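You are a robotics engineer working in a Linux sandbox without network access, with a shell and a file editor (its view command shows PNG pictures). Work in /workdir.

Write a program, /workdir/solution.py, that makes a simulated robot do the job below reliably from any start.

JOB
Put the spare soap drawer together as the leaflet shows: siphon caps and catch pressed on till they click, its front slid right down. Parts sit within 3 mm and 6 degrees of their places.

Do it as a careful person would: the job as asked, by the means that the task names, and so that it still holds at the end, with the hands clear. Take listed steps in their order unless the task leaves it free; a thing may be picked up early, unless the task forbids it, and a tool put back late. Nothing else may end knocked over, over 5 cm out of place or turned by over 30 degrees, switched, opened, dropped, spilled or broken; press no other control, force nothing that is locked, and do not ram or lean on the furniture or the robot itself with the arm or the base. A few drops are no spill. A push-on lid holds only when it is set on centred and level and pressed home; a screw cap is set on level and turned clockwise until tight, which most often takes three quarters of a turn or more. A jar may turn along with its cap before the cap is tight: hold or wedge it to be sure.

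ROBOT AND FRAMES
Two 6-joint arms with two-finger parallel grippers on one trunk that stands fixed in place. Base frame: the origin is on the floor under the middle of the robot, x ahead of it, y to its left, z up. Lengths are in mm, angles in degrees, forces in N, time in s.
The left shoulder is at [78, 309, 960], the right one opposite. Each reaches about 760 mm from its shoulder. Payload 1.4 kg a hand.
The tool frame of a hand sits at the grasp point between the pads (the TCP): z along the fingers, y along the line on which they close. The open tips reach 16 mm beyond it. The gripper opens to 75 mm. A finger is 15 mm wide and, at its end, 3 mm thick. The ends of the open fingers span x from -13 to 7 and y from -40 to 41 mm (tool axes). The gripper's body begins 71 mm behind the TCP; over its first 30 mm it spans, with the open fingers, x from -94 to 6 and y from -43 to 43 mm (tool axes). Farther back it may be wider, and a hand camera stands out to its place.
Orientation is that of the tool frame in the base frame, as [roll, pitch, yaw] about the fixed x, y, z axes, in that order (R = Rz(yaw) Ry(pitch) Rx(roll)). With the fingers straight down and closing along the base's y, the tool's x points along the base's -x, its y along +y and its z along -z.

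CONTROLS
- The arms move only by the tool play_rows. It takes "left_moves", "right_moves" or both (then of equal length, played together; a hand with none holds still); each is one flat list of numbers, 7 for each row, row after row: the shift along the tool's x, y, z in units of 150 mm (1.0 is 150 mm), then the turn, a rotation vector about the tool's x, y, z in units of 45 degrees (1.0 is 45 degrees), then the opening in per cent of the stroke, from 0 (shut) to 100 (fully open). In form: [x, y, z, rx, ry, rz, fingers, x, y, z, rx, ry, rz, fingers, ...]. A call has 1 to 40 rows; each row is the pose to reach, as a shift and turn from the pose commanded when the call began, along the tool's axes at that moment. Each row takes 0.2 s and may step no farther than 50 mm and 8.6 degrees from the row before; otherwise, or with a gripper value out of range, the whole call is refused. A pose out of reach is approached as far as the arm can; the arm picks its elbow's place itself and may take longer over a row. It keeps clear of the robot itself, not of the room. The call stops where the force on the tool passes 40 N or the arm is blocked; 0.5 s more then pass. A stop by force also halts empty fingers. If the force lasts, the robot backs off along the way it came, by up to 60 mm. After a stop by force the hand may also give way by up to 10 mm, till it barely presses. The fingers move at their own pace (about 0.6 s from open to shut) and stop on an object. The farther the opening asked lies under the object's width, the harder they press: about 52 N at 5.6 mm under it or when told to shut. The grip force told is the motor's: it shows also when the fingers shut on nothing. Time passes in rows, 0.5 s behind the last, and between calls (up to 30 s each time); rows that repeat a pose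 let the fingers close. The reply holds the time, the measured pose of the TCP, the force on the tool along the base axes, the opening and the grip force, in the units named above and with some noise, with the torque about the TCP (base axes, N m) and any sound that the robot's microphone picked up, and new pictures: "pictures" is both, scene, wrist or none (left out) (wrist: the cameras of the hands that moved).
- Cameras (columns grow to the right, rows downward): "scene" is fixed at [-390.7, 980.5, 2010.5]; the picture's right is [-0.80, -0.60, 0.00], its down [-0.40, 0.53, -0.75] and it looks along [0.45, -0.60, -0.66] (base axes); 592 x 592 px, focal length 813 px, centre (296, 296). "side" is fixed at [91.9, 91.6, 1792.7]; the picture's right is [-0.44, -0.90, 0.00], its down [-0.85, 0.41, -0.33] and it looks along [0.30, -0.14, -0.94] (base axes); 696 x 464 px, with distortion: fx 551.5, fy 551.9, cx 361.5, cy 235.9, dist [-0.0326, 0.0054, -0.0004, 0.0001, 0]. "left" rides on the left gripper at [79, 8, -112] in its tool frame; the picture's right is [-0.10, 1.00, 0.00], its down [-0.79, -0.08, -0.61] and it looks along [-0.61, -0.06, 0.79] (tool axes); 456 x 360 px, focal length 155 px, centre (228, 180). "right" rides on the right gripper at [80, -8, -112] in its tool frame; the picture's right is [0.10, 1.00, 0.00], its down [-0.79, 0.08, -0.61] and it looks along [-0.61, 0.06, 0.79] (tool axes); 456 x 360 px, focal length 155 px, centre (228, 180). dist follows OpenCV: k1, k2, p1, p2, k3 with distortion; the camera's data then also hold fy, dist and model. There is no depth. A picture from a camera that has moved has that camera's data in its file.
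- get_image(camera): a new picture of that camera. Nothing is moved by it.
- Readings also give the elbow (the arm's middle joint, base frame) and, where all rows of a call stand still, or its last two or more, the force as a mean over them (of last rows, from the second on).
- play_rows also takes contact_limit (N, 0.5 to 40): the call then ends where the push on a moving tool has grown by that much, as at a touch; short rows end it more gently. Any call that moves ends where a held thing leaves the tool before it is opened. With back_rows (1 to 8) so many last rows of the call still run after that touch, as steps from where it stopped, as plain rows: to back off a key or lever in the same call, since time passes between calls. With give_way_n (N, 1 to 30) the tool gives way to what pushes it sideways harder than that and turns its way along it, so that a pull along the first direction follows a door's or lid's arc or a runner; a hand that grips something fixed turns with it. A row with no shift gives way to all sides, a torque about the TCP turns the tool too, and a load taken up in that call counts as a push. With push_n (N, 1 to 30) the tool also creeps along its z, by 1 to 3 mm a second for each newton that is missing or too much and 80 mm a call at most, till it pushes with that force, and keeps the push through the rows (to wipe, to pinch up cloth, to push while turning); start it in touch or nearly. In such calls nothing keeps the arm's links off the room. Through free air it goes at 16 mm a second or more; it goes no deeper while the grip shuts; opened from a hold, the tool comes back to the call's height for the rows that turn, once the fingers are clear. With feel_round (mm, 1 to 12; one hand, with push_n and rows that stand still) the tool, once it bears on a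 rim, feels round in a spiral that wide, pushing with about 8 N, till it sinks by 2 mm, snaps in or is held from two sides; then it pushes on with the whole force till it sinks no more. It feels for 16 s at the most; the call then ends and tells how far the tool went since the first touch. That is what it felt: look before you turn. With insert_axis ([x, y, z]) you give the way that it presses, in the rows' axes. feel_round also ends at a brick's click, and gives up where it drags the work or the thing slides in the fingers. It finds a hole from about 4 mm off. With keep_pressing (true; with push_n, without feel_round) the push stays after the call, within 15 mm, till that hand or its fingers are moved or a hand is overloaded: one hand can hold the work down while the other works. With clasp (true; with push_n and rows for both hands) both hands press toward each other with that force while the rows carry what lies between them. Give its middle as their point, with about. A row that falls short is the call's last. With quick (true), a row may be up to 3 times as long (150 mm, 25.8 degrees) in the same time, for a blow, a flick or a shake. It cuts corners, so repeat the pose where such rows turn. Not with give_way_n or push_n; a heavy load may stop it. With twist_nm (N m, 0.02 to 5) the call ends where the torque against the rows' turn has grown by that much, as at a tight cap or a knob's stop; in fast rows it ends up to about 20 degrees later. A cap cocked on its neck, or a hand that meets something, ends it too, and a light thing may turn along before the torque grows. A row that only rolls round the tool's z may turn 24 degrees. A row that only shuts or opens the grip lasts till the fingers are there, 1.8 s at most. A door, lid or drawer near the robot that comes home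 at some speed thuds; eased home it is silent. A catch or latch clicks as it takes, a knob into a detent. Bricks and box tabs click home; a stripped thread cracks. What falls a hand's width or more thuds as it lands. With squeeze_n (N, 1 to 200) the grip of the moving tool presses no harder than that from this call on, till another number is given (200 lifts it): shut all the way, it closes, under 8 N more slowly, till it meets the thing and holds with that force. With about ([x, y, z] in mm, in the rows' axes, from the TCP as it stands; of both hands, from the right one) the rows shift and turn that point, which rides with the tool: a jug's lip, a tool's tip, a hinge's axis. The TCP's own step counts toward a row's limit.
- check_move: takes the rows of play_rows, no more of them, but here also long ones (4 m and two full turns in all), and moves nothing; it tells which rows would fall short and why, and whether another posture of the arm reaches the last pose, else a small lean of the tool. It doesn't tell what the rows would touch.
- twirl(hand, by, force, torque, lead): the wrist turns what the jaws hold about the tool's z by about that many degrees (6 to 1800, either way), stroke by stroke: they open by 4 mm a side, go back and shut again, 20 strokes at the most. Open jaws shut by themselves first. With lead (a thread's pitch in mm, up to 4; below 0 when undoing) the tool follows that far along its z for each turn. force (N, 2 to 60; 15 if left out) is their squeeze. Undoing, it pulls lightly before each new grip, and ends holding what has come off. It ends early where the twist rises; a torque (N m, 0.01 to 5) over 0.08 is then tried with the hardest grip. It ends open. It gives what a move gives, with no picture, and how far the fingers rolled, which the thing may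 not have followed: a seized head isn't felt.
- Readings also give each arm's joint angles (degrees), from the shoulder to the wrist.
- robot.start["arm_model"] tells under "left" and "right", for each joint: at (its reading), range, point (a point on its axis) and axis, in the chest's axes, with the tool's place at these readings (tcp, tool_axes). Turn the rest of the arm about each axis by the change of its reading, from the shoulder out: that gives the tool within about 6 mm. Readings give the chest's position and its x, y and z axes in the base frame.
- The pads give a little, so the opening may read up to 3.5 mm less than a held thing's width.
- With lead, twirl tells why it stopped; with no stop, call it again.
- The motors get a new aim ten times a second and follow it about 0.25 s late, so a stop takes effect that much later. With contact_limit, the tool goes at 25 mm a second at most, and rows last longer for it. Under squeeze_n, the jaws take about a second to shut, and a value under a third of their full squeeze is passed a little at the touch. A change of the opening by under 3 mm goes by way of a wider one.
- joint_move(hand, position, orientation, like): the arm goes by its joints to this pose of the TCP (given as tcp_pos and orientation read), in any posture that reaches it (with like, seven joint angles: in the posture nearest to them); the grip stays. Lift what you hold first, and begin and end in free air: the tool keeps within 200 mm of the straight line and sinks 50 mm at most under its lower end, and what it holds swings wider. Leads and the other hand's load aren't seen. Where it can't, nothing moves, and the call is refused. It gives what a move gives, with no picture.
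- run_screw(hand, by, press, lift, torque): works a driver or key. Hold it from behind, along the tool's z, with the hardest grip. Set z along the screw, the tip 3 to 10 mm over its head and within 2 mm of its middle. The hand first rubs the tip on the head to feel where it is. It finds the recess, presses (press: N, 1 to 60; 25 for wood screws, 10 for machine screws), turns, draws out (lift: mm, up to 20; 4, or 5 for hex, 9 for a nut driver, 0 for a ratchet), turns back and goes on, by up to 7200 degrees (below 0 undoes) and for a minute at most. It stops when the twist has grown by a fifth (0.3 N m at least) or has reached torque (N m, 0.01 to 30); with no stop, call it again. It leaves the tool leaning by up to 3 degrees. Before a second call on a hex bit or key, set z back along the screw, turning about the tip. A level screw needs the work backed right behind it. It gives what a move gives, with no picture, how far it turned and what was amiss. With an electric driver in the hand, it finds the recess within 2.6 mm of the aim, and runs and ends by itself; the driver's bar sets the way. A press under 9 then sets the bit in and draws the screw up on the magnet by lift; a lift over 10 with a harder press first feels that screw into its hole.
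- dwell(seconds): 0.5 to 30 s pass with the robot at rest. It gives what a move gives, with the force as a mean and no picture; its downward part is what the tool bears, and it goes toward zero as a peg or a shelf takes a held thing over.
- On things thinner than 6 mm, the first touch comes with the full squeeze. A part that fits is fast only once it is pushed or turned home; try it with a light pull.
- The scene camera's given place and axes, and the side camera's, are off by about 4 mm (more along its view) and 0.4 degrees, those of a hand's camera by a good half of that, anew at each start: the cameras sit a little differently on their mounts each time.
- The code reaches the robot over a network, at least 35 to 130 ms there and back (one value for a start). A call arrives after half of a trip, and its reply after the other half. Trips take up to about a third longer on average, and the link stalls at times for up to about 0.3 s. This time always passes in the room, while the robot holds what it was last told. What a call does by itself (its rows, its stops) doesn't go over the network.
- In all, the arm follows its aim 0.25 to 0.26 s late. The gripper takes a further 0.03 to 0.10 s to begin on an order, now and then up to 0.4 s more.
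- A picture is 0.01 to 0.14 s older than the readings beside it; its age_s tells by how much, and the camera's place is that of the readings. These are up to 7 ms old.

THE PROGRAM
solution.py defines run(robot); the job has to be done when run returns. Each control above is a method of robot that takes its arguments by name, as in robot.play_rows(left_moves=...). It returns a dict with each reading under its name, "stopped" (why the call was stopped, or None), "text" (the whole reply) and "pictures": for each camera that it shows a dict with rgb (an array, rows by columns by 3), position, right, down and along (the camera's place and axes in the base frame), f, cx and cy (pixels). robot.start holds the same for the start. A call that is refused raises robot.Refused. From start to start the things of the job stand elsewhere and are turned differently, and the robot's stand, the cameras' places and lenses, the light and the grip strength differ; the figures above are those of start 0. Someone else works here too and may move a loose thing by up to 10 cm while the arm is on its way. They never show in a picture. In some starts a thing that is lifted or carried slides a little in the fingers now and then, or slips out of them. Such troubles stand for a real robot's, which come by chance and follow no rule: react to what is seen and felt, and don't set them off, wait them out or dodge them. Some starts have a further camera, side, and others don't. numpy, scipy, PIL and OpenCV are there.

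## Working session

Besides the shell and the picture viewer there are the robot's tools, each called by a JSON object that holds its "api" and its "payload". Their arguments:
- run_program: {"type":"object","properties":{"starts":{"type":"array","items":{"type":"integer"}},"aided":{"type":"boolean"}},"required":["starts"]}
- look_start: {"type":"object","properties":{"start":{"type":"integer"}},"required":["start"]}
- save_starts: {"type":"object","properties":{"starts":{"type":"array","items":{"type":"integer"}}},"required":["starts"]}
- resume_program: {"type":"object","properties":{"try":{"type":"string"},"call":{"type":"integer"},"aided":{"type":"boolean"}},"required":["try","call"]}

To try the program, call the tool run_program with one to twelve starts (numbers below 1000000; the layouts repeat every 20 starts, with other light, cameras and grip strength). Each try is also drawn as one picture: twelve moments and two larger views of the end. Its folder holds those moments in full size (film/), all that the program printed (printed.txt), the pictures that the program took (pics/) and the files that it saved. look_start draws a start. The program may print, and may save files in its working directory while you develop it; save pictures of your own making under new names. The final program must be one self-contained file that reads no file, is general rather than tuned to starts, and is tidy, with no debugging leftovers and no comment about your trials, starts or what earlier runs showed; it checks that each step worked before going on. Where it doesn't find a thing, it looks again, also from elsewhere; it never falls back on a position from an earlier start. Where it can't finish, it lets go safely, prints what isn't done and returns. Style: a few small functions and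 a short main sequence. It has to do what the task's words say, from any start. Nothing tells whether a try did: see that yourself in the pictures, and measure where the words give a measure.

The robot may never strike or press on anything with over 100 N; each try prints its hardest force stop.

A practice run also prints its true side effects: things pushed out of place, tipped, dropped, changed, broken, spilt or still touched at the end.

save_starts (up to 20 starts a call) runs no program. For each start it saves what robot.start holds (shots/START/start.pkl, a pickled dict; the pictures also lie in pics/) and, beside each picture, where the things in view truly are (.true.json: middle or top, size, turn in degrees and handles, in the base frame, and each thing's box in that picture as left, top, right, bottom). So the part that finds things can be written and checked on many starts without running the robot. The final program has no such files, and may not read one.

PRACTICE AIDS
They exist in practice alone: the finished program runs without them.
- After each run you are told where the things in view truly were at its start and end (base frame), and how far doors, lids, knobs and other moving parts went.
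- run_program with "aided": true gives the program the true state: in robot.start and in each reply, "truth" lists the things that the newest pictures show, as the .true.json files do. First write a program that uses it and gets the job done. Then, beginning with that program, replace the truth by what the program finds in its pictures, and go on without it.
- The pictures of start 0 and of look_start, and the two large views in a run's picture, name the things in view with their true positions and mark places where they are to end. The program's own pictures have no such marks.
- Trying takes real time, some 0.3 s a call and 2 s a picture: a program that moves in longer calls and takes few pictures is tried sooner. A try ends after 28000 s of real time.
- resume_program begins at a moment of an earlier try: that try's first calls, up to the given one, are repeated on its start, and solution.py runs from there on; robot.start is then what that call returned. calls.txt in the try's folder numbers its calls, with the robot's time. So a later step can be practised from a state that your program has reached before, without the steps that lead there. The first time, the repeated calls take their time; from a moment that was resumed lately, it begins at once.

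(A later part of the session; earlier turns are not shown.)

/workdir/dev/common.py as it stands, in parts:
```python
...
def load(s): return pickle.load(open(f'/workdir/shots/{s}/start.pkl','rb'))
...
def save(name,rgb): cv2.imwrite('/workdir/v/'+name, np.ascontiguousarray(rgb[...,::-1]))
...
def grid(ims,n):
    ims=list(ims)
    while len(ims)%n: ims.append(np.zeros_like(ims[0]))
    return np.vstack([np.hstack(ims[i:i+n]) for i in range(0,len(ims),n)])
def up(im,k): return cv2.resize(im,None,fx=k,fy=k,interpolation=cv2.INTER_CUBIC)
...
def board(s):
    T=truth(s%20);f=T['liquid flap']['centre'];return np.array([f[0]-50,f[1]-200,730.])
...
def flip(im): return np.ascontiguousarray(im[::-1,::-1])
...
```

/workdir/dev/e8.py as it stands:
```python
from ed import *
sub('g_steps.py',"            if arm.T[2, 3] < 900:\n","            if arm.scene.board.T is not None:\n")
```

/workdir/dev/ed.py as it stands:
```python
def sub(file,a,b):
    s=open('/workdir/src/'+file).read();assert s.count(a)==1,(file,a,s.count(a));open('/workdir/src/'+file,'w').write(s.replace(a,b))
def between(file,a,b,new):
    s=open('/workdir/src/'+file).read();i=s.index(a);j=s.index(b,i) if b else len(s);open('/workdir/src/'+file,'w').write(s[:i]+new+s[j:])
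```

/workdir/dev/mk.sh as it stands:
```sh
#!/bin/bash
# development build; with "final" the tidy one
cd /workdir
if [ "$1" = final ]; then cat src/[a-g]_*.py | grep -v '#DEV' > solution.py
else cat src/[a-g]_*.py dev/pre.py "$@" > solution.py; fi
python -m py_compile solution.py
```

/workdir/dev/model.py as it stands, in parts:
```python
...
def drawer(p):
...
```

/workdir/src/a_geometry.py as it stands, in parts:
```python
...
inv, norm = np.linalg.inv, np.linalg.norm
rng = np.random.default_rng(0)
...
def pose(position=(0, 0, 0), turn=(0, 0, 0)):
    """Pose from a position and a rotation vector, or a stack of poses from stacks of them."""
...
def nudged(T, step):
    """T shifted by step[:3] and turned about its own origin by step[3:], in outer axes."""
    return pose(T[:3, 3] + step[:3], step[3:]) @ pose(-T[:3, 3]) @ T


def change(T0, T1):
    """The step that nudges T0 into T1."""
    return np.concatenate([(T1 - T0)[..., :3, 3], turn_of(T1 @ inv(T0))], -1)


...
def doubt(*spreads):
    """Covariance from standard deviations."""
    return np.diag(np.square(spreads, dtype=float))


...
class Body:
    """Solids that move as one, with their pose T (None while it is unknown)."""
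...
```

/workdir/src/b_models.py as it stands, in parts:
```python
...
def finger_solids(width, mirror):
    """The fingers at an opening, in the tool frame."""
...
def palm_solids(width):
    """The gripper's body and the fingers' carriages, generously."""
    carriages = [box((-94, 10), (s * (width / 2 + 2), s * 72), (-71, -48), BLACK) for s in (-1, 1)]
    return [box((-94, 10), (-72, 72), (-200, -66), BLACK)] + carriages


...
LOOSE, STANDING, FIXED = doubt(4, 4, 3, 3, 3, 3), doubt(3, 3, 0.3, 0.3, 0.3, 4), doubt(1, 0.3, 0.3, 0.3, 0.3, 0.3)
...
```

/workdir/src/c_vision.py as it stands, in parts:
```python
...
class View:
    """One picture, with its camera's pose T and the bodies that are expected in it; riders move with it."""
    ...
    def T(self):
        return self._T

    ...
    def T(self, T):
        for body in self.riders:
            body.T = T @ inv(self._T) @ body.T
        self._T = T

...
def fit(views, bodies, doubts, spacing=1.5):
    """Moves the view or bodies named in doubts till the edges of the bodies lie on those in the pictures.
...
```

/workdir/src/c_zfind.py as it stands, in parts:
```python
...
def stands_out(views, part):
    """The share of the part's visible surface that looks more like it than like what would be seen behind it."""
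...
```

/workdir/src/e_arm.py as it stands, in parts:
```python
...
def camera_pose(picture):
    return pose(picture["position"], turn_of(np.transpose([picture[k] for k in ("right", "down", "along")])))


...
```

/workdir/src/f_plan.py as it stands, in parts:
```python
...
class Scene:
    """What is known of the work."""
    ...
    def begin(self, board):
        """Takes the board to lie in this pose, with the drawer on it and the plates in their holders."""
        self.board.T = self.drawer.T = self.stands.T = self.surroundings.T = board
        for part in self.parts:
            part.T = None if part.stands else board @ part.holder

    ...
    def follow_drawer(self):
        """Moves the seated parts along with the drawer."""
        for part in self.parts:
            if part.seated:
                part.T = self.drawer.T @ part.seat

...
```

{"api": "run_program", "payload": {"starts": [7000,7001,7002,7003,7005,7007,7010,7011,7013,7015,7018,7019]}}

```text
start 7000: the program ran to its end; ended at 1008 s after 706 calls; force stops 0; side effects: none; picture: runs/034_start7000/film.png
truly, at the start (base frame, mm): softener cover middle [441.0, 189.0, 751.0], turned -112.0 degrees; liquid flap middle [535.0, 120.0, 767.0], turned -90.0 degrees; lint comb middle [535.0, 195.0, 767.0], turned -90.0 degrees; drawer front middle [478.0, -385.0, 769.0], turned 46.0 degrees; blue siphon cap middle [534.0, -294.0, 764.0], turned 83.0 degrees; green siphon cap middle [490.0, -280.0, 764.0], turned -90.0 degrees; release catch middle [415.0, -287.0, 739.0], turned -90.0 degrees
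truly, at the end (base frame, mm): softener cover middle [524.0, -134.0, 790.0], turned -90.0 degrees; liquid flap middle [460.0, -101.0, 771.0], turned -90.0 degrees; lint comb middle [460.0, 19.0, 771.0], turned -90.0 degrees; drawer front middle [487.0, -207.0, 770.0], turned -90.0 degrees; blue siphon cap middle [523.0, -105.0, 772.0], turned 93.0 degrees; green siphon cap middle [523.0, -20.0, 772.0], turned -59.0 degrees; release catch middle [523.0, 33.0, 794.0], turned -90.0 degrees

start 7001: the program ran to its end; ended at 871 s after 598 calls; force stops 0; side effects: none; picture: runs/034_start7001/film.png
truly, at the start (base frame, mm): softener cover middle [267.0, 222.0, 743.0], turned 70.0 degrees; liquid flap middle [435.0, 120.0, 767.0], turned -90.0 degrees; lint comb middle [435.0, 195.0, 767.0], turned -90.0 degrees; drawer front middle [385.0, -364.0, 769.0], turned -90.0 degrees; blue siphon cap middle [455.0, -280.0, 764.0], turned -90.0 degrees; green siphon cap middle [390.0, -280.0, 764.0], turned -90.0 degrees; release catch middle [344.0, -295.0, 739.0], turned 113.0 degrees; spare soap drawer middle [385.0, -72.0, 762.0], turned -90.0 degrees; dark work board middle [385.0, -80.0, 734.0], turned -90.0 degrees; drawer leaflet middle [628.0, -117.0, 853.0], turned -92.0 degrees
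truly, at the end (base frame, mm): softener cover middle [423.0, -133.0, 790.0], turned -90.0 degrees; liquid flap middle [359.0, -100.0, 771.0], turned -90.0 degrees; lint comb middle [359.0, 20.0, 771.0], turned -90.0 degrees; drawer front middle [386.0, -207.0, 770.0], turned -90.0 degrees; blue siphon cap middle [422.0, -105.0, 772.0], turned -60.0 degrees; green siphon cap middle [422.0, -20.0, 772.0], turned -59.0 degrees; release catch middle [422.0, 33.0, 794.0], turned -90.0 degrees; spare soap drawer middle [385.0, -71.0, 762.0], turned -90.0 degrees; dark work board middle [385.0, -80.0, 734.0], turned -90.0 degrees

start 7002: the program ran to its end; ended at 601 s after 405 calls; force stops 0; side effects: none; picture: runs/034_start7002/film.png
truly, at the start (base frame, mm): softener cover middle [262.0, 68.0, 741.0], turned 81.0 degrees; liquid flap middle [435.0, 120.0, 767.0], turned -90.0 degrees; lint comb middle [435.0, 195.0, 767.0], turned -90.0 degrees; drawer front middle [383.0, -377.0, 769.0], turned 98.0 degrees; blue siphon cap middle [455.0, -280.0, 764.0], turned -90.0 degrees; green siphon cap middle [390.0, -280.0, 764.0], turned -90.0 degrees; release catch middle [317.0, -280.0, 739.0], turned 144.0 degrees; spare soap drawer middle [385.0, -72.0, 762.0], turned -90.0 degrees; dark work board middle [385.0, -80.0, 734.0], turned -90.0 degrees; drawer leaflet middle [658.0, -27.0, 853.0], turned -88.0 degrees
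truly, at the end (base frame, mm): softener cover middle [422.0, -133.0, 790.0], turned -90.0 degrees; liquid flap middle [359.0, -100.0, 771.0], turned -90.0 degrees; lint comb middle [358.0, 20.0, 771.0], turned -90.0 degrees; drawer front middle [383.0, -377.0, 769.0], turned 98.0 degrees; blue siphon cap middle [422.0, -105.0, 772.0], turned -61.0 degrees; green siphon cap middle [422.0, -20.0, 772.0], turned -45.0 degrees; release catch middle [339.0, -345.0, 737.0], turned 145.0 degrees; spare soap drawer middle [385.0, -71.0, 762.0], turned -90.0 degrees; dark work board middle [385.0, -80.0, 734.0], turned -90.0 degrees
Stopped: no grasp brings the catch to its place. Not fitted: catch, front

start 7003: the program ran to its end; ended at 817 s after 563 calls; force stops 0; side effects: none; picture: runs/034_start7003/film.png
truly, at the start (base frame, mm): softener cover middle [234.0, 383.0, 744.0], turned -128.0 degrees; liquid flap middle [385.0, 270.0, 767.0], turned -90.0 degrees; lint comb middle [385.0, 345.0, 767.0], turned -90.0 degrees; drawer front middle [348.0, -231.0, 769.0], turned -56.0 degrees; blue siphon cap middle [405.0, -130.0, 764.0], turned -90.0 degrees; green siphon cap middle [340.0, -130.0, 764.0], turned -90.0 degrees; release catch middle [273.0, -117.0, 739.0], turned -84.0 degrees; spare soap drawer middle [335.0, 78.0, 762.0], turned -90.0 degrees; dark work board middle [335.0, 70.0, 734.0], turned -90.0 degrees; drawer leaflet middle [608.0, 158.0, 853.0], turned -95.0 degrees
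truly, at the end (base frame, mm): softener cover middle [372.0, 15.0, 790.0], turned -90.0 degrees; liquid flap middle [308.0, 50.0, 771.0], turned -90.0 degrees; lint comb middle [309.0, 170.0, 771.0], turned -90.0 degrees; drawer front middle [336.0, -58.0, 770.0], turned -90.0 degrees; blue siphon cap middle [372.0, 45.0, 772.0], turned -75.0 degrees; green siphon cap middle [372.0, 130.0, 772.0], turned -61.0 degrees; release catch middle [372.0, 183.0, 795.0], turned -89.0 degrees; spare soap drawer middle [335.0, 79.0, 762.0], turned -90.0 degrees; dark work board middle [335.0, 70.0, 734.0], turned -90.0 degrees

start 7005: the program ran to its end; ended at 821 s after 578 calls; force stops 0; side effects: none; picture: runs/034_start7005/film.png
truly, at the start (base frame, mm): softener cover middle [504.0, 384.0, 734.0], turned 163.0 degrees; liquid flap middle [485.0, 220.0, 767.0], turned -90.0 degrees; lint comb middle [485.0, 295.0, 767.0], turned -90.0 degrees; drawer front middle [435.0, -264.0, 769.0], turned -90.0 degrees; blue siphon cap middle [488.0, -200.0, 764.0], turned -48.0 degrees; green siphon cap middle [440.0, -180.0, 764.0], turned -90.0 degrees; release catch middle [365.0, -187.0, 739.0], turned -90.0 degrees
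truly, at the end (base frame, mm): softener cover middle [473.0, -35.0, 790.0], turned -90.0 degrees; liquid flap middle [410.0, 0.0, 771.0], turned -90.0 degrees; lint comb middle [409.0, 120.0, 771.0], turned -90.0 degrees; drawer front middle [436.0, -107.0, 770.0], turned -90.0 degrees; blue siphon cap middle [473.0, -5.0, 772.0], turned -36.0 degrees; green siphon cap middle [472.0, 80.0, 772.0], turned -59.0 degrees; release catch middle [472.0, 133.0, 794.0], turned -90.0 degrees

start 7007: the program ran to its end; ended at 800 s after 548 calls; force stops 0; side effects: none; picture: runs/034_start7007/film.png
truly, at the start (base frame, mm): softener cover middle [468.0, 407.0, 741.0], turned 165.0 degrees; liquid flap middle [435.0, 270.0, 767.0], turned -90.0 degrees; lint comb middle [435.0, 345.0, 767.0], turned -90.0 degrees; drawer front middle [391.0, -230.0, 769.0], turned -147.0 degrees; blue siphon cap middle [455.0, -130.0, 764.0], turned -90.0 degrees; green siphon cap middle [390.0, -130.0, 764.0], turned -90.0 degrees; release catch middle [315.0, -137.0, 739.0], turned -90.0 degrees; spare soap drawer middle [385.0, 78.0, 762.0], turned -90.0 degrees; dark work board middle [385.0, 70.0, 734.0], turned -90.0 degrees; drawer leaflet middle [661.0, 62.0, 853.0], turned -85.0 degrees
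truly, at the end (base frame, mm): softener cover middle [422.0, 16.0, 790.0], turned -90.0 degrees; liquid flap middle [359.0, 51.0, 771.0], turned -90.0 degrees; lint comb middle [358.0, 171.0, 771.0], turned -90.0 degrees; drawer front middle [386.0, -57.0, 770.0], turned -90.0 degrees; blue siphon cap middle [422.0, 45.0, 772.0], turned -74.0 degrees; green siphon cap middle [422.0, 130.0, 772.0], turned -60.0 degrees; release catch middle [422.0, 183.0, 794.0], turned -92.0 degrees; spare soap drawer middle [386.0, 79.0, 762.0], turned -90.0 degrees; dark work board middle [385.0, 70.0, 734.0], turned -90.0 degrees

start 7010: the program ran to its end; ended at 775 s after 519 calls; force stops 0; side effects: none; picture: runs/034_start7010/film.png
truly, at the start (base frame, mm): softener cover middle [432.0, 218.0, 740.0], turned -22.0 degrees; liquid flap middle [485.0, 70.0, 767.0], turned -90.0 degrees; lint comb middle [485.0, 145.0, 767.0], turned -90.0 degrees; drawer front middle [435.0, -414.0, 769.0], turned -90.0 degrees; blue siphon cap middle [505.0, -330.0, 764.0], turned -90.0 degrees; green siphon cap middle [412.0, -334.0, 764.0], turned -76.0 degrees; release catch middle [365.0, -337.0, 739.0], turned -90.0 degrees; spare soap drawer middle [435.0, -122.0, 762.0], turned -90.0 degrees; dark work board middle [435.0, -130.0, 734.0], turned -90.0 degrees; drawer leaflet middle [699.0, -108.0, 853.0], turned -88.0 degrees
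truly, at the end (base frame, mm): softener cover middle [282.0, -80.0, 734.0], turned -94.0 degrees; liquid flap middle [485.0, 70.0, 767.0], turned -90.0 degrees; lint comb middle [485.0, 145.0, 767.0], turned -90.0 degrees; drawer front middle [435.0, -414.0, 769.0], turned -90.0 degrees; blue siphon cap middle [473.0, -154.0, 772.0], turned -75.0 degrees; green siphon cap middle [473.0, -69.0, 772.0], turned -46.0 degrees; release catch middle [365.0, -336.0, 739.0], turned -90.0 degrees; spare soap drawer middle [436.0, -121.0, 762.0], turned -90.0 degrees; dark work board middle [435.0, -130.0, 734.0], turned -90.0 degrees
Stopped: no grasp brings the cover to its place. Not fitted: cover, comb, flap, catch, front

start 7011: the program ran to its end; ended at 968 s after 657 calls; force stops 0; side effects: none; picture: runs/034_start7011/film.png
truly, at the start (base frame, mm): softener cover middle [270.0, 316.0, 747.0], turned -74.0 degrees; liquid flap middle [385.0, 220.0, 767.0], turned -90.0 degrees; lint comb middle [385.0, 295.0, 767.0], turned -90.0 degrees; drawer front middle [342.0, -264.0, 769.0], turned 96.0 degrees; blue siphon cap middle [405.0, -180.0, 764.0], turned -90.0 degrees; green siphon cap middle [340.0, -180.0, 764.0], turned -90.0 degrees; release catch middle [278.0, -176.0, 739.0], turned 171.0 degrees; spare soap drawer middle [335.0, 29.0, 762.0], turned -90.0 degrees; dark work board middle [335.0, 20.0, 734.0], turned -90.0 degrees; drawer leaflet middle [597.0, -96.0, 853.0], turned -95.0 degrees
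truly, at the end (base frame, mm): softener cover middle [371.0, -33.0, 790.0], turned -90.0 degrees; liquid flap middle [309.0, 1.0, 771.0], turned -90.0 degrees; lint comb middle [308.0, 121.0, 771.0], turned -90.0 degrees; drawer front middle [335.0, -107.0, 770.0], turned -90.0 degrees; blue siphon cap middle [372.0, -4.0, 772.0], turned -60.0 degrees; green siphon cap middle [372.0, 81.0, 772.0], turned -60.0 degrees; release catch middle [372.0, 133.0, 794.0], turned -89.0 degrees

start 7013: the program ran to its end; ended at 1122 s after 775 calls; force stops 0; side effects: none; picture: runs/034_start7013/film.png
truly, at the start (base frame, mm): softener cover middle [522.0, 287.0, 740.0], turned 122.0 degrees; liquid flap middle [485.0, 120.0, 767.0], turned -90.0 degrees; lint comb middle [485.0, 195.0, 767.0], turned -90.0 degrees; drawer front middle [435.0, -364.0, 769.0], turned -90.0 degrees; blue siphon cap middle [505.0, -280.0, 764.0], turned -90.0 degrees; green siphon cap middle [440.0, -280.0, 764.0], turned -90.0 degrees; release catch middle [389.0, -288.0, 739.0], turned 29.0 degrees
truly, at the end (base frame, mm): softener cover middle [475.0, -132.0, 790.0], turned -90.0 degrees; liquid flap middle [412.0, -100.0, 771.0], turned -90.0 degrees; lint comb middle [411.0, 20.0, 771.0], turned -90.0 degrees; drawer front middle [439.0, -207.0, 770.0], turned -90.0 degrees; blue siphon cap middle [475.0, -104.0, 772.0], turned -60.0 degrees; green siphon cap middle [474.0, -19.0, 772.0], turned -59.0 degrees; release catch middle [474.0, 34.0, 794.0], turned -89.0 degrees

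start 7015: the program ran to its end; ended at 721 s after 511 calls; force stops 0; side effects: none; picture: runs/034_start7015/film.png
truly, at the start (base frame, mm): softener cover middle [285.0, 340.0, 751.0], turned -77.0 degrees; liquid flap middle [385.0, 270.0, 767.0], turned -90.0 degrees; lint comb middle [385.0, 345.0, 767.0], turned -90.0 degrees; drawer front middle [347.0, -240.0, 769.0], turned 84.0 degrees; blue siphon cap middle [405.0, -130.0, 764.0], turned -90.0 degrees; green siphon cap middle [359.0, -113.0, 764.0], turned 154.0 degrees; release catch middle [265.0, -136.0, 739.0], turned -90.0 degrees; spare soap drawer middle [335.0, 79.0, 762.0], turned -90.0 degrees; dark work board middle [335.0, 70.0, 734.0], turned -90.0 degrees; drawer leaflet middle [615.0, 114.0, 853.0], turned -102.0 degrees
truly, at the end (base frame, mm): softener cover middle [372.0, 16.0, 790.0], turned -90.0 degrees; liquid flap middle [309.0, 50.0, 771.0], turned -90.0 degrees; lint comb middle [308.0, 170.0, 771.0], turned -90.0 degrees; drawer front middle [335.0, -57.0, 770.0], turned -90.0 degrees; blue siphon cap middle [372.0, 45.0, 772.0], turned -74.0 degrees; green siphon cap middle [372.0, 130.0, 772.0], turned 168.0 degrees; release catch middle [372.0, 183.0, 794.0], turned -92.0 degrees; spare soap drawer middle [335.0, 79.0, 762.0], turned -90.0 degrees; dark work board middle [335.0, 70.0, 734.0], turned -90.0 degrees

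start 7018: the program ran to its end; ended at 931 s after 615 calls; force stops 0; side effects: none; picture: runs/034_start7018/film.png
truly, at the start (base frame, mm): softener cover middle [403.0, 223.0, 739.0], turned -10.0 degrees; liquid flap middle [385.0, 70.0, 767.0], turned -90.0 degrees; lint comb middle [385.0, 145.0, 767.0], turned -90.0 degrees; drawer front middle [335.0, -414.0, 769.0], turned -90.0 degrees; blue siphon cap middle [405.0, -330.0, 764.0], turned -90.0 degrees; green siphon cap middle [340.0, -330.0, 764.0], turned -90.0 degrees; release catch middle [265.0, -337.0, 739.0], turned -90.0 degrees; spare soap drawer middle [335.0, -122.0, 762.0], turned -90.0 degrees; dark work board middle [335.0, -130.0, 734.0], turned -90.0 degrees; drawer leaflet middle [604.0, -56.0, 853.0], turned -93.0 degrees
truly, at the end (base frame, mm): softener cover middle [373.0, -186.0, 790.0], turned -90.0 degrees; liquid flap middle [310.0, -151.0, 771.0], turned -90.0 degrees; lint comb middle [309.0, -32.0, 771.0], turned -90.0 degrees; drawer front middle [335.0, -414.0, 769.0], turned -90.0 degrees; blue siphon cap middle [373.0, -156.0, 772.0], turned -61.0 degrees; green siphon cap middle [373.0, -71.0, 772.0], turned -60.0 degrees; release catch middle [373.0, -19.0, 794.0], turned -91.0 degrees; spare soap drawer middle [336.0, -123.0, 762.0], turned -90.0 degrees; dark work board middle [335.0, -130.0, 734.0], turned -90.0 degrees
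Stopped: the front would not go into its place. Not fitted: front

start 7019: the program ran to its end; ended at 1378 s after 939 calls; force stops 0; side effects: none; picture: runs/034_start7019/film.png
truly, at the start (base frame, mm): softener cover middle [282.0, 140.0, 750.0], turned -121.0 degrees; liquid flap middle [435.0, 120.0, 767.0], turned -90.0 degrees; lint comb middle [435.0, 195.0, 767.0], turned -90.0 degrees; drawer front middle [402.0, -378.0, 769.0], turned -58.0 degrees; blue siphon cap middle [455.0, -280.0, 764.0], turned -90.0 degrees; green siphon cap middle [390.0, -280.0, 764.0], turned -90.0 degrees; release catch middle [352.0, -262.0, 739.0], turned 108.0 degrees; spare soap drawer middle [385.0, -72.0, 762.0], turned -90.0 degrees; dark work board middle [385.0, -80.0, 734.0], turned -90.0 degrees; drawer leaflet middle [656.0, -23.0, 853.0], turned -96.0 degrees
truly, at the end (base frame, mm): softener cover middle [425.0, -135.0, 790.0], turned -90.0 degrees; liquid flap middle [361.0, -100.0, 771.0], turned -90.0 degrees; lint comb middle [362.0, 20.0, 771.0], turned -90.0 degrees; drawer front middle [388.0, -207.0, 770.0], turned -90.0 degrees; blue siphon cap middle [424.0, -105.0, 772.0], turned -61.0 degrees; green siphon cap middle [425.0, -20.0, 772.0], turned -46.0 degrees; release catch middle [425.0, 33.0, 794.0], turned -91.0 degrees; spare soap drawer middle [388.0, -71.0, 762.0], turned -90.0 degrees; dark work board middle [385.0, -80.0, 734.0], turned -90.0 degrees
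```

```bash
cd /workdir; cp -r src src_034; ls runs/034_start7018 runs/034_start7018/pics | head -100 | tr '\n' ' '; echo; tail -5 runs/034_start7018/calls.txt | cut -c1-300; grep -n -i "click\|snap" runs/034_start7003/calls.txt | cut -c1-300
```

```text
runs/034_start7018: calls.txt film film.png pics printed.txt solution.py  runs/034_start7018/pics: 000_left.json 000_left.png 000_right.json 000_right.png 000_scene.json 000_scene.png 000_side.json 000_side.png 004_right.json 004_right.png 005_right.json 005_right.png 008_right.json 008_right.png 010_right.json 010_right.png 012_right.json 012_right.png 018_left.json 018_left.png 020_left.json 020_left.png 022_left.json 022_left.png 030_right.json 030_right.png 041_right.json 041_right.png 053_right.json 053_right.png 067_right.json 067_right.png 101_right.json 101_right.png 109_right.json 109_right.png 120_right.json 120_right.png 133_right.json 133_right.png 144_right.json 144_right.png 175_right.json 175_right.png 182_left.json 182_left.png 192_left.json 192_left.png 194_left.json 194_left.png 197_left.json 197_left.png 203_left.json 203_left.png 211_left.json 211_left.png 230_left.json 230_left.png 239_left.json 239_left.png 279_left.json 279_left.png 287_left.json 287_left.png 296_left.json 296_left.png 309_left.json 309_left.png 318_left.json 318_left.png 352_left.json 352_left.png 362_right.json 362_right.png 369_right.json 369_right.png 379_right.json 379_right.png 389_right.json 389_right.png 417_right.json 417_right.png 424_right.json 424_right.png 431_right.json 431_right.png 449_right.json 449_right.png 459_right.json 459_right.png 479_right.json 
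611 924.5 s play_rows
612 926.2 s play_rows
613 927.8 s play_rows
614 929.8 s play_rows
615 930.7 s play_rows
```

View /workdir/runs/034_start7018/film.png

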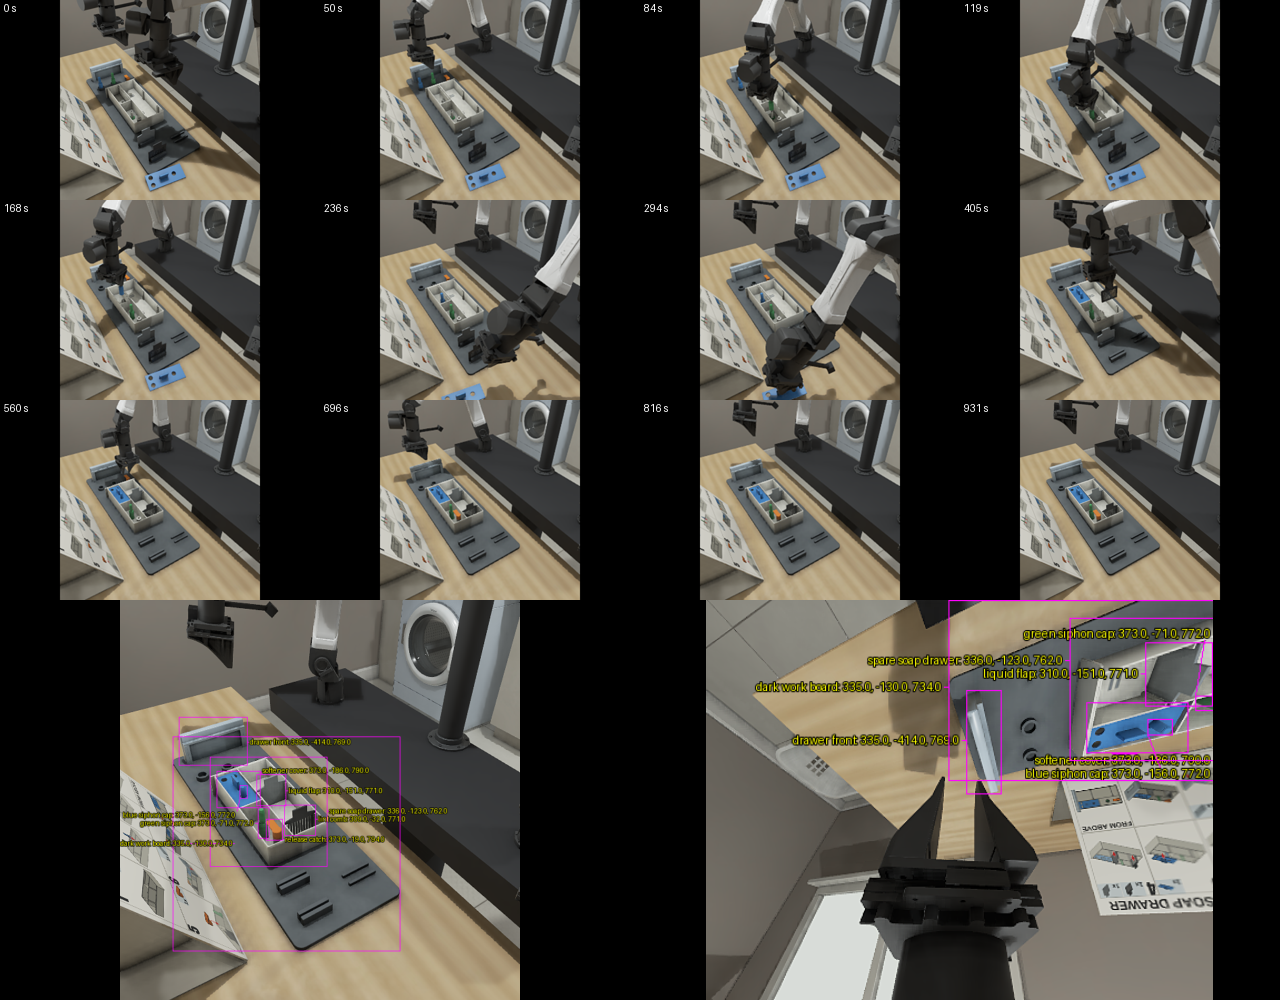

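```bash
cd /workdir; cp solution.py dev/final_034.py; dev/mk.sh
```

```text
(no output)
```

{"api": "run_program", "payload": {"starts": [7002,7003,7010,7018], "aided": true}}

```text
start 7002: the program ran to its end; ended at 671 s after 452 calls; force stops 0; side effects: soap catch is still touched; picture: runs/035_start7002/film.png
truly, at the start (base frame, mm): softener cover middle [262.0, 68.0, 741.0], turned 81.0 degrees; liquid flap middle [435.0, 120.0, 767.0], turned -90.0 degrees; lint comb middle [435.0, 195.0, 767.0], turned -90.0 degrees; drawer front middle [383.0, -377.0, 769.0], turned 98.0 degrees; blue siphon cap middle [455.0, -280.0, 764.0], turned -90.0 degrees; green siphon cap middle [390.0, -280.0, 764.0], turned -90.0 degrees; release catch middle [317.0, -280.0, 739.0], turned 144.0 degrees; spare soap drawer middle [385.0, -72.0, 762.0], turned -90.0 degrees; dark work board middle [385.0, -80.0, 734.0], turned -90.0 degrees; drawer leaflet middle [658.0, -27.0, 853.0], turned -88.0 degrees
truly, at the end (base frame, mm): softener cover middle [422.0, -133.0, 790.0], turned -90.0 degrees; liquid flap middle [359.0, -100.0, 771.0], turned -90.0 degrees; lint comb middle [359.0, 20.0, 771.0], turned -90.0 degrees; drawer front middle [384.0, -377.0, 769.0], turned 98.0 degrees; blue siphon cap middle [422.0, -104.0, 772.0], turned -60.0 degrees; green siphon cap middle [422.0, -19.0, 772.0], turned -45.0 degrees; release catch middle [255.0, -430.0, 952.0], turned 154.0 degrees; spare soap drawer middle [386.0, -71.0, 762.0], turned -90.0 degrees; dark work board middle [385.0, -80.0, 734.0], turned -90.0 degrees
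Traceback (most recent call last):
  File "solution.py", line 1345, in run
    assemble(arms, part)
    ~~~~~~~~^^^^^^^^^^^^
  File "solution.py", line 1322, in assemble
    insert(move.arm, end)
    ~~~~~~^^^^^^^^^^^^^^^
  File "solution.py", line 1265, in insert
    check_grip(arm)
    ~~~~~~~~~~^^^^^
  File "solution.py", line 1179, in check_grip
    debug("grip", arm, slip=change(arm.gripped, arm.grip), wide=change(arm.gripped, results[1][2]), shares=shares, slid=which)  #DEV
                                                                                    ~~~~~~~^^^
IndexError: list index out of range

start 7003: the program ran to its end; ended at 687 s after 465 calls; force stops 0; side effects: soap catch is still touched; picture: runs/035_start7003/film.png
truly, at the start (base frame, mm): softener cover middle [234.0, 383.0, 744.0], turned -128.0 degrees; liquid flap middle [385.0, 270.0, 767.0], turned -90.0 degrees; lint comb middle [385.0, 345.0, 767.0], turned -90.0 degrees; drawer front middle [348.0, -231.0, 769.0], turned -56.0 degrees; blue siphon cap middle [405.0, -130.0, 764.0], turned -90.0 degrees; green siphon cap middle [340.0, -130.0, 764.0], turned -90.0 degrees; release catch middle [273.0, -117.0, 739.0], turned -84.0 degrees; spare soap drawer middle [335.0, 78.0, 762.0], turned -90.0 degrees; dark work board middle [335.0, 70.0, 734.0], turned -90.0 degrees; drawer leaflet middle [608.0, 158.0, 853.0], turned -95.0 degrees
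truly, at the end (base frame, mm): softener cover middle [372.0, 15.0, 790.0], turned -90.0 degrees; liquid flap middle [309.0, 49.0, 771.0], turned -90.0 degrees; lint comb middle [309.0, 169.0, 771.0], turned -90.0 degrees; drawer front middle [348.0, -231.0, 769.0], turned -55.0 degrees; blue siphon cap middle [372.0, 45.0, 772.0], turned -75.0 degrees; green siphon cap middle [372.0, 130.0, 772.0], turned -60.0 degrees; release catch middle [272.0, 439.0, 952.0], turned 23.0 degrees; spare soap drawer middle [335.0, 78.0, 762.0], turned -90.0 degrees; dark work board middle [335.0, 70.0, 734.0], turned -90.0 degrees
Traceback (most recent call last):
  File "solution.py", line 1345, in run
    assemble(arms, part)
    ~~~~~~~~^^^^^^^^^^^^
  File "solution.py", line 1322, in assemble
    insert(move.arm, end)
    ~~~~~~^^^^^^^^^^^^^^^
  File "solution.py", line 1265, in insert
    check_grip(arm)
    ~~~~~~~~~~^^^^^
  File "solution.py", line 1179, in check_grip
    debug("grip", arm, slip=change(arm.gripped, arm.grip), wide=change(arm.gripped, results[1][2]), shares=shares, slid=which)  #DEV
                                                                                    ~~~~~~~^^^
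IndexError: list index out of range

start 7010: the program ran to its end; ended at 695 s after 476 calls; force stops 0; side effects: soap catch is still touched; picture: runs/035_start7010/film.png
truly, at the start (base frame, mm): softener cover middle [432.0, 218.0, 740.0], turned -22.0 degrees; liquid flap middle [485.0, 70.0, 767.0], turned -90.0 degrees; lint comb middle [485.0, 145.0, 767.0], turned -90.0 degrees; drawer front middle [435.0, -414.0, 769.0], turned -90.0 degrees; blue siphon cap middle [505.0, -330.0, 764.0], turned -90.0 degrees; green siphon cap middle [412.0, -334.0, 764.0], turned -76.0 degrees; release catch middle [365.0, -337.0, 739.0], turned -90.0 degrees; spare soap drawer middle [435.0, -122.0, 762.0], turned -90.0 degrees; dark work board middle [435.0, -130.0, 734.0], turned -90.0 degrees; drawer leaflet middle [699.0, -108.0, 853.0], turned -88.0 degrees
truly, at the end (base frame, mm): softener cover middle [473.0, -185.0, 790.0], turned -90.0 degrees; liquid flap middle [409.0, -150.0, 771.0], turned -90.0 degrees; lint comb middle [409.0, -31.0, 771.0], turned -90.0 degrees; drawer front middle [435.0, -414.0, 769.0], turned -90.0 degrees; blue siphon cap middle [472.0, -155.0, 772.0], turned -75.0 degrees; green siphon cap middle [472.0, -70.0, 772.0], turned -31.0 degrees; release catch middle [254.0, -431.0, 953.0], turned 155.0 degrees; spare soap drawer middle [435.0, -122.0, 762.0], turned -90.0 degrees; dark work board middle [435.0, -130.0, 734.0], turned -90.0 degrees
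Traceback (most recent call last):
  File "solution.py", line 1345, in run
    assemble(arms, part)
    ~~~~~~~~^^^^^^^^^^^^
  File "solution.py", line 1322, in assemble
    insert(move.arm, end)
    ~~~~~~^^^^^^^^^^^^^^^
  File "solution.py", line 1265, in insert
    check_grip(arm)
    ~~~~~~~~~~^^^^^
  File "solution.py", line 1179, in check_grip
    debug("grip", arm, slip=change(arm.gripped, arm.grip), wide=change(arm.gripped, results[1][2]), shares=shares, slid=which)  #DEV
                                                                                    ~~~~~~~^^^
IndexError: list index out of range

start 7018: the program ran to its end; ended at 591 s after 405 calls; force stops 0; side effects: soap catch is still touched; picture: runs/035_start7018/film.png
truly, at the start (base frame, mm): softener cover middle [403.0, 223.0, 739.0], turned -10.0 degrees; liquid flap middle [385.0, 70.0, 767.0], turned -90.0 degrees; lint comb middle [385.0, 145.0, 767.0], turned -90.0 degrees; drawer front middle [335.0, -414.0, 769.0], turned -90.0 degrees; blue siphon cap middle [405.0, -330.0, 764.0], turned -90.0 degrees; green siphon cap middle [340.0, -330.0, 764.0], turned -90.0 degrees; release catch middle [265.0, -337.0, 739.0], turned -90.0 degrees; spare soap drawer middle [335.0, -122.0, 762.0], turned -90.0 degrees; dark work board middle [335.0, -130.0, 734.0], turned -90.0 degrees; drawer leaflet middle [604.0, -56.0, 853.0], turned -93.0 degrees
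truly, at the end (base frame, mm): softener cover middle [373.0, -186.0, 790.0], turned -90.0 degrees; liquid flap middle [309.0, -151.0, 771.0], turned -90.0 degrees; lint comb middle [308.0, -32.0, 771.0], turned -90.0 degrees; drawer front middle [335.0, -414.0, 769.0], turned -90.0 degrees; blue siphon cap middle [372.0, -156.0, 772.0], turned -61.0 degrees; green siphon cap middle [372.0, -71.0, 772.0], turned -60.0 degrees; release catch middle [257.0, -429.0, 950.0], turned 155.0 degrees; spare soap drawer middle [336.0, -123.0, 762.0], turned -90.0 degrees; dark work board middle [335.0, -130.0, 734.0], turned -90.0 degrees
Traceback (most recent call last):
  File "solution.py", line 1345, in run
    assemble(arms, part)
    ~~~~~~~~^^^^^^^^^^^^
  File "solution.py", line 1322, in assemble
    insert(move.arm, end)
    ~~~~~~^^^^^^^^^^^^^^^
  File "solution.py", line 1265, in insert
    check_grip(arm)
    ~~~~~~~~~~^^^^^
  File "solution.py", line 1179, in check_grip
    debug("grip", arm, slip=change(arm.gripped, arm.grip), wide=change(arm.gripped, results[1][2]), shares=shares, slid=which)  #DEV
                                                                                    ~~~~~~~^^^
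IndexError: list index out of range
```

```bash
cd /workdir/dev; python - <<'E'
from ed import *
sub('g_steps.py','results[1][2]','results[-1][2]')
E
for s in 7018 7010 7002 7003; do ls ../runs/034_start$s/pics | grep png | tail -32 | tr '\n' ' '; echo; done; cat common.py; cat ../runs/034_start7018/pics/479_right.json
```

```text
514_right.png 516_right.png 518_right.png 526_right.png 534_right.png 536_right.png 538_right.png 545_right.png 554_right.png 556_right.png 558_right.png 565_right.png 573_right.png 575_right.png 578_right.png 585_right.png 593_right.png 595_right.png 597_right.png 605_right.png 613_right.png 615_right.png 617_right.png 624_right.png 633_right.png 635_right.png 637_right.png 644_right.png 652_right.png 654_right.png 656_right.png 664_right.png 
076_right.png 116_right.png 124_right.png 134_right.png 150_right.png 164_right.png 195_right.png 217_left.png 227_left.png 243_left.png 267_right.png 278_right.png 280_right.png 282_right.png 288_left.png 290_left.png 292_left.png 299_right.png 307_right.png 320_right.png 327_right.png 355_right.png 389_right.png 418_right.png 451_right.png 479_right.png 507_right.png 521_right.png 547_right.png 565_right.png 567_right.png 569_right.png 
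020_left.png 022_left.png 029_right.png 040_right.png 061_right.png 072_right.png 104_right.png 113_right.png 124_right.png 140_right.png 149_right.png 180_right.png 189_right.png 199_right.png 217_right.png 228_right.png 248_right.png 279_right.png 286_left.png 294_left.png 304_left.png 314_left.png 345_left.png 352_left.png 361_left.png 375_left.png 383_left.png 427_left.png 436_right.png 445_right.png 447_right.png 450_right.png 
132_right.png 142_right.png 156_right.png 192_right.png 214_left.png 224_left.png 245_left.png 268_left.png 277_left.png 290_left.png 299_left.png 328_left.png 336_left.png 347_left.png 361_left.png 370_left.png 398_left.png 405_left.png 413_left.png 426_left.png 438_left.png 473_left.png 481_left.png 488_left.png 506_left.png 516_left.png 534_left.png 540_right.png 549_right.png 565_right.png 575_right.png 612_right.png 
import os; os.environ["OPENBLAS_NUM_THREADS"]="1"; os.environ["OMP_NUM_THREADS"]="1"
import pickle, json, glob, numpy as np, cv2
import sys
def load(s): return pickle.load(open(f'/workdir/shots/{s}/start.pkl','rb'))
def truth(s):
    T={}
    for f in glob.glob(f'/workdir/shots/{s}/pics/*.true.json'):
        for t in json.load(open(f))['things']: T[t['name']]=t
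    return T
def save(name,rgb): cv2.imwrite('/workdir/v/'+name, np.ascontiguousarray(rgb[...,::-1]))
def proj(p,X):
    X=np.atleast_2d(np.array(X,float))-p['position']
    x=X@p['right'];y=X@p['down'];z=X@p['along']
    x=x/z;y=y/z
    if 'dist' in p:
        k1,k2,p1,p2,k3=p['dist'];r=x*x+y*y;k=1+k1*r+k2*r*r+k3*r**3
        x,y=x*k+2*p1*x*y+p2*(r+2*x*x),y*k+p1*(r+2*y*y)+2*p2*x*y
    return np.c_[p['f']*x+p['cx'],p.get('fy',p['f'])*y+p['cy']]
def log(run):
    f=glob.glob(f'/workdir/runs/{run:03d}_*/log.pkl')[0]
    return pickle.load(open(f,'rb'))
def pics(run,cam=None):
    out=[]
    for e in log(run):
        for c,p in (e[1].get('pictures') or {}).items():
            if cam is None or c in cam: out.append((e[0],c,p,e[1]))
    return out
def grid(ims,n):
    ims=list(ims)
    while len(ims)%n: ims.append(np.zeros_like(ims[0]))
    return np.vstack([np.hstack(ims[i:i+n]) for i in range(0,len(ims),n)])
def up(im,k): return cv2.resize(im,None,fx=k,fy=k,interpolation=cv2.INTER_CUBIC)
BOARD={0:(485,-80),6:(435,20),7:(385,70)}
def board(s):
    T=truth(s%20);f=T['liquid flap']['centre'];return np.array([f[0]-50,f[1]-200,730.])
def rectify(p,O,U,V,ur,vr,k):
    u=np.arange(ur[0],ur[1],1/k);v=np.arange(vr[0],vr[1],1/k)
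    uu,vv=np.meshgrid(u,v)
    X=np.array(O)+uu.reshape(-1,1)*np.array(U)+vv.reshape(-1,1)*np.array(V)
    q=proj(p,X).reshape(len(v),len(u),2).astype(np.float32)
    return cv2.remap(p['rgb'],q[...,0]-.5,q[...,1]-.5,cv2.INTER_CUBIC)
def ticks(im,ur,vr,k,step=10):
    im=im.copy()
    for u in range(int(np.ceil(ur[0]/step))*step,int(ur[1]),step):
        x=int((u-ur[0])*k);cv2.line(im,(x,0),(x,8),(255,0,0),1)
        if u%(2*step)==0: cv2.putText(im,str(u),(x-10,20),0,.35,(255,255,0),1)
        for v in range(int(np.ceil(vr[0]/step))*step,int(vr[1]),step): cv2.circle(im,(x,int((v-vr[0])*k)),1,(255,0,0),-1)
    for v in range(int(np.ceil(vr[0]/step))*step,int(vr[1]),step):
        y=int((v-vr[0])*k);cv2.putText(im,str(v),(2,y+4),0,.35,(255,255,0),1)
    return im
def log(run,s='*'):
    return pickle.load(open(glob.glob(f'/workdir/runs/{run:03d}_start{s}/log.pkl')[0],'rb'))
def pics(run,cam=None,s='*'):
    return [(e[0],c,p,e[1]) for e in log(run,s) for c,p in (e[1].get('pictures') or {}).items() if cam is None or c in cam]
def flip(im): return np.ascontiguousarray(im[::-1,::-1])
S9=[0,2,3,5,7,10,11,13,15,16,17,19]
def plot(series,name='a.png',w=1300,h=150):
    """series: list of (title, y, colours or None)"""
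    ims=[]
    for title,y,c in series:
        y=np.asarray(y,float);im=np.full((h,w,3),255,np.uint8);lo,hi=np.nanmin(y),np.nanmax(y);hi+=1e-9
        f=lambda v:int(h-8-(v-lo)/(hi-lo)*(h-16))
        if lo<0<hi: cv2.line(im,(0,f(0)),(w,f(0)),(200,200,200))
        for i,v in enumerate(y): cv2.circle(im,(int(10+i*(w-20)/len(y)),f(v)),2,(0,0,0) if c is None else c[i],-1)
        cv2.putText(im,f'{title} {lo:.2f}..{hi:.2f}',(4,12),0,.45,(0,120,0));im[-1]=0;ims.append(im)
    save(name,np.vstack(ims))
{"position": [379.8, -109.2, 909.4], "right": [-0.9956, -0.0898, -0.0242], "down": [-0.0739, 0.6066, 0.7916], "along": [-0.0564, 0.79, -0.6106], "f": 154.9, "cx": 228.0, "cy": 180.0, "age_s": 0.04}
```

```bash
cd /workdir/dev; cat > pv.py <<'E'
from common import *
# RUN zoom ncols start:call,call
a=sys.argv[1:];ims=[]
for x in a[3:]:
    s,ii=x.split(':')
    for i in ii.split(','):
        f=glob.glob(f'/workdir/runs/{int(a[0]):03d}_start{s}/pics/{int(i):03d}_*.png')[0]
        im=flip(up(cv2.imread(f)[...,::-1],float(a[1])));cv2.putText(im,f'{s}:{i}',(3,14),0,.5,(255,255,0));ims.append(im)
save('a.png',grid(ims,int(a[2])))
E
python pv.py 34 1.3 3 7018:526,545,664 7003:565,575,612
```

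```text
(no output)
```

View /workdir/v/a.png

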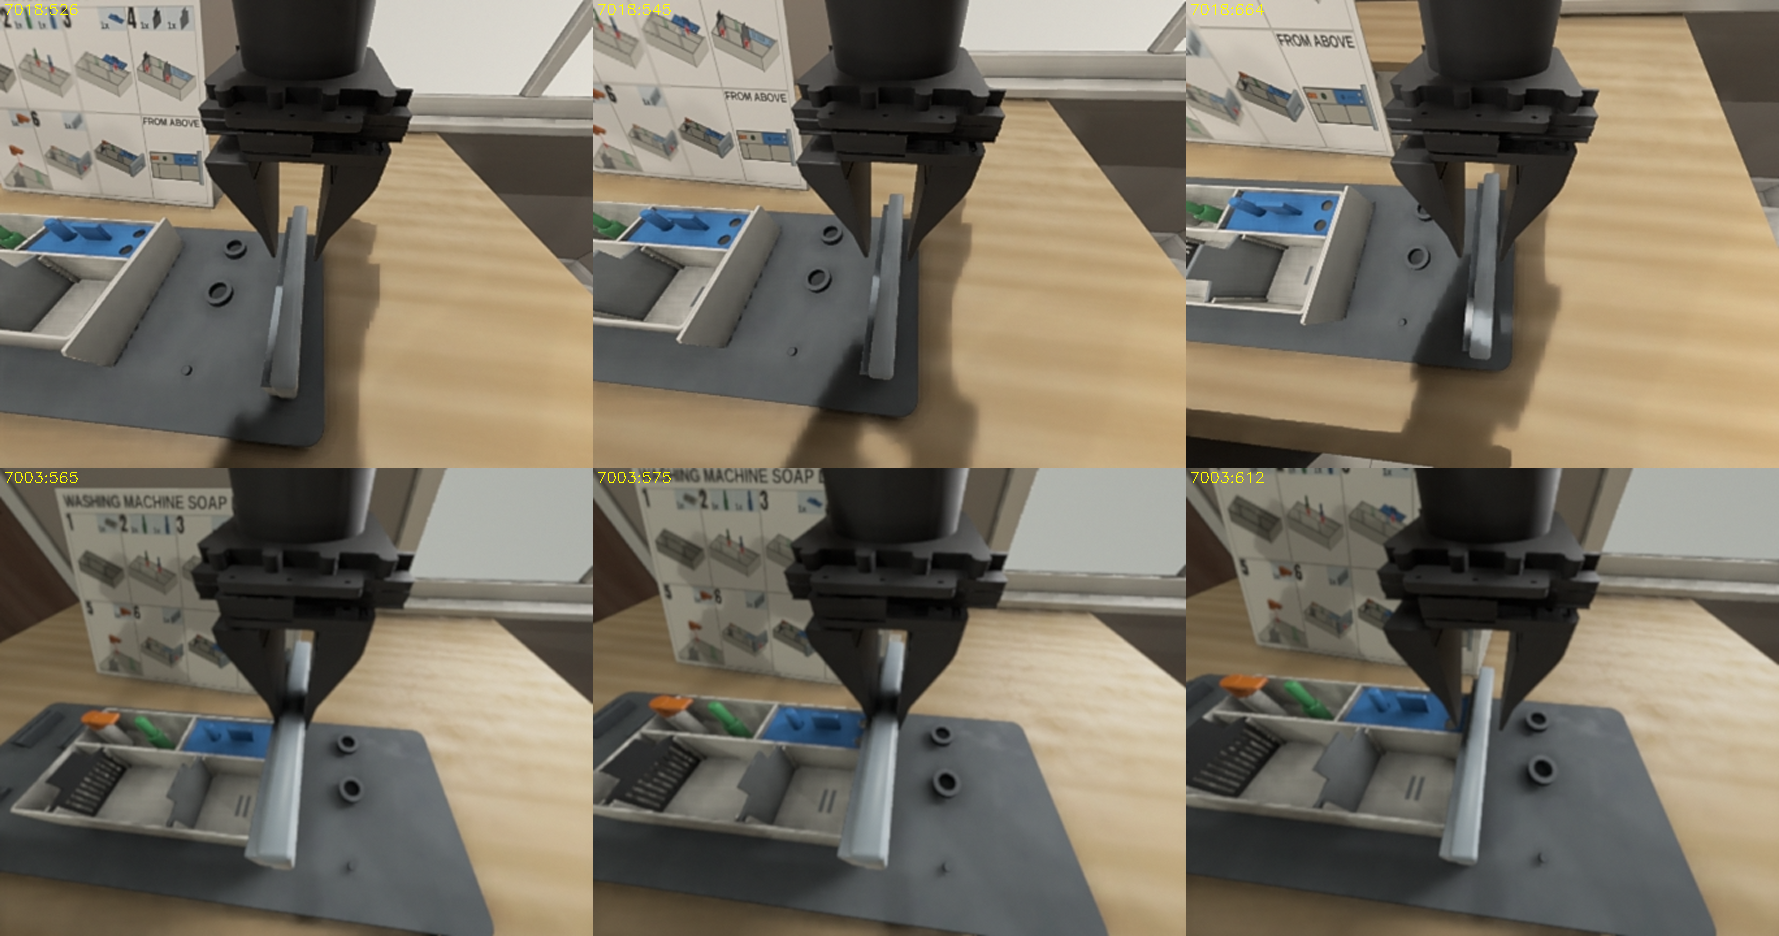

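```bash
cd /workdir/dev; cat > off.py <<'E'
from vw import *
from lg import f
def picture(run,s,i):
    fn=glob.glob(f'/workdir/runs/{run:03d}_start{s}/pics/{i:03d}_[lr]*.png')[0];p=json.load(open(fn[:-3]+'json'));p['rgb']=np.ascontiguousarray(cv2.imread(fn)[...,::-1]);p['side']='right' if 'right' in fn else 'left';return p
MOUNT={}
def mount(side):
    if side not in MOUNT: MOUNT[side]=next(e['mount'] for e in log(35,7018) if e['kind']=='look' and e['side']==side)
    return MOUNT[side]
def scene_of(s,seated=0,shift=(0,0,0)):
    sc=Scene();sc.begin(pose(board(s)));sc.drawer.T=sc.board.T@pose(shift)
    for p in sc.parts[:seated]: p.seated=True
    sc.follow_drawer();return sc
def locked(run,s,i,sc,width=75):
    p=picture(run,s,i);T=camera_pose(p);H=T@inv(mount(p['side']));hand=[Body(finger_solids(width,1 if p['side']=='right' else -1),H),Body(palm_solids(width),H)]
    v=View(p,T,sc.bodies+hand,hand);best=(-1e9,T,None)
    for k in range(14):
        v.T=nudged(T if k<8 else best[1],rng.normal(size=6)*[10,10,8,2,2,2]*(1 if k<8 else .3));sh,m,_=fit([v],[sc.board,sc.drawer],{v:doubt(12,12,10,3,3,3)*(1 if k<8 else .2)},4)
        if m.sum()>best[0]: best=(m.sum(),v.T,sh)
        if sh.min()>.75: break
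    v.T=best[1];v.shares=best[2];v.doubt=doubt(.5,.5,.5,.2,.2,.2);return v
E
cat > t135.py <<'E'
from off import *
sc=scene_of(7018,6,(1,-1,0));p=sc.parts[6]
for i in (526,545,565,585,605,624,644,664):
    p.T=T=sc.board.T@pose((0,-284,0),(0,0,-90));v=locked(34,7018,i,sc,27.8)
    sh=fit([v],[p],{p:STANDING+doubt(1,1,1,.3,.3,.3)}).shares;print(i,v.shares,sh,stands_out([v],p),change(T,p.T))
E
python t135.py; python pv.py 34 1.3 3 7010:217,243,278,307,327,355,547,565,567
```

```text
526 [0.84 0.67] [0.83] 0.3549257759784076 [-0.31 -0.53  0.39 -0.32  0.22  0.01]
545 [0.89 0.74] [0.85] 0.27361111111111114 [-0.49 -0.57  0.98 -0.31 -0.02 -0.13]
565 [0.88 0.77] [0.72] 0.295 [-0.32 -1.15 -1.    0.5   0.21  0.12]
585 [0.91 0.71] [0.84] 0.2555066079295154 [-0.44 -0.56  1.48 -0.5   0.01 -0.04]
605 [0.93 0.75] [0.74] 0.29433497536945813 [ 1.12 -0.57 -0.46 -0.    0.08  0.26]
624 [0.89 0.73] [0.84] 0.22753623188405797 [-0.17 -0.37  1.08 -0.38  0.05 -0.05]
644 [0.93 0.74] [0.75] 0.28517110266159695 [ 0.83 -1.   -1.07  0.02  0.02  0.1 ]
664 [0.88 0.72] [0.84] 0.3469387755102041 [-0.37  0.14  1.18  0.2   0.06 -0.11]
```

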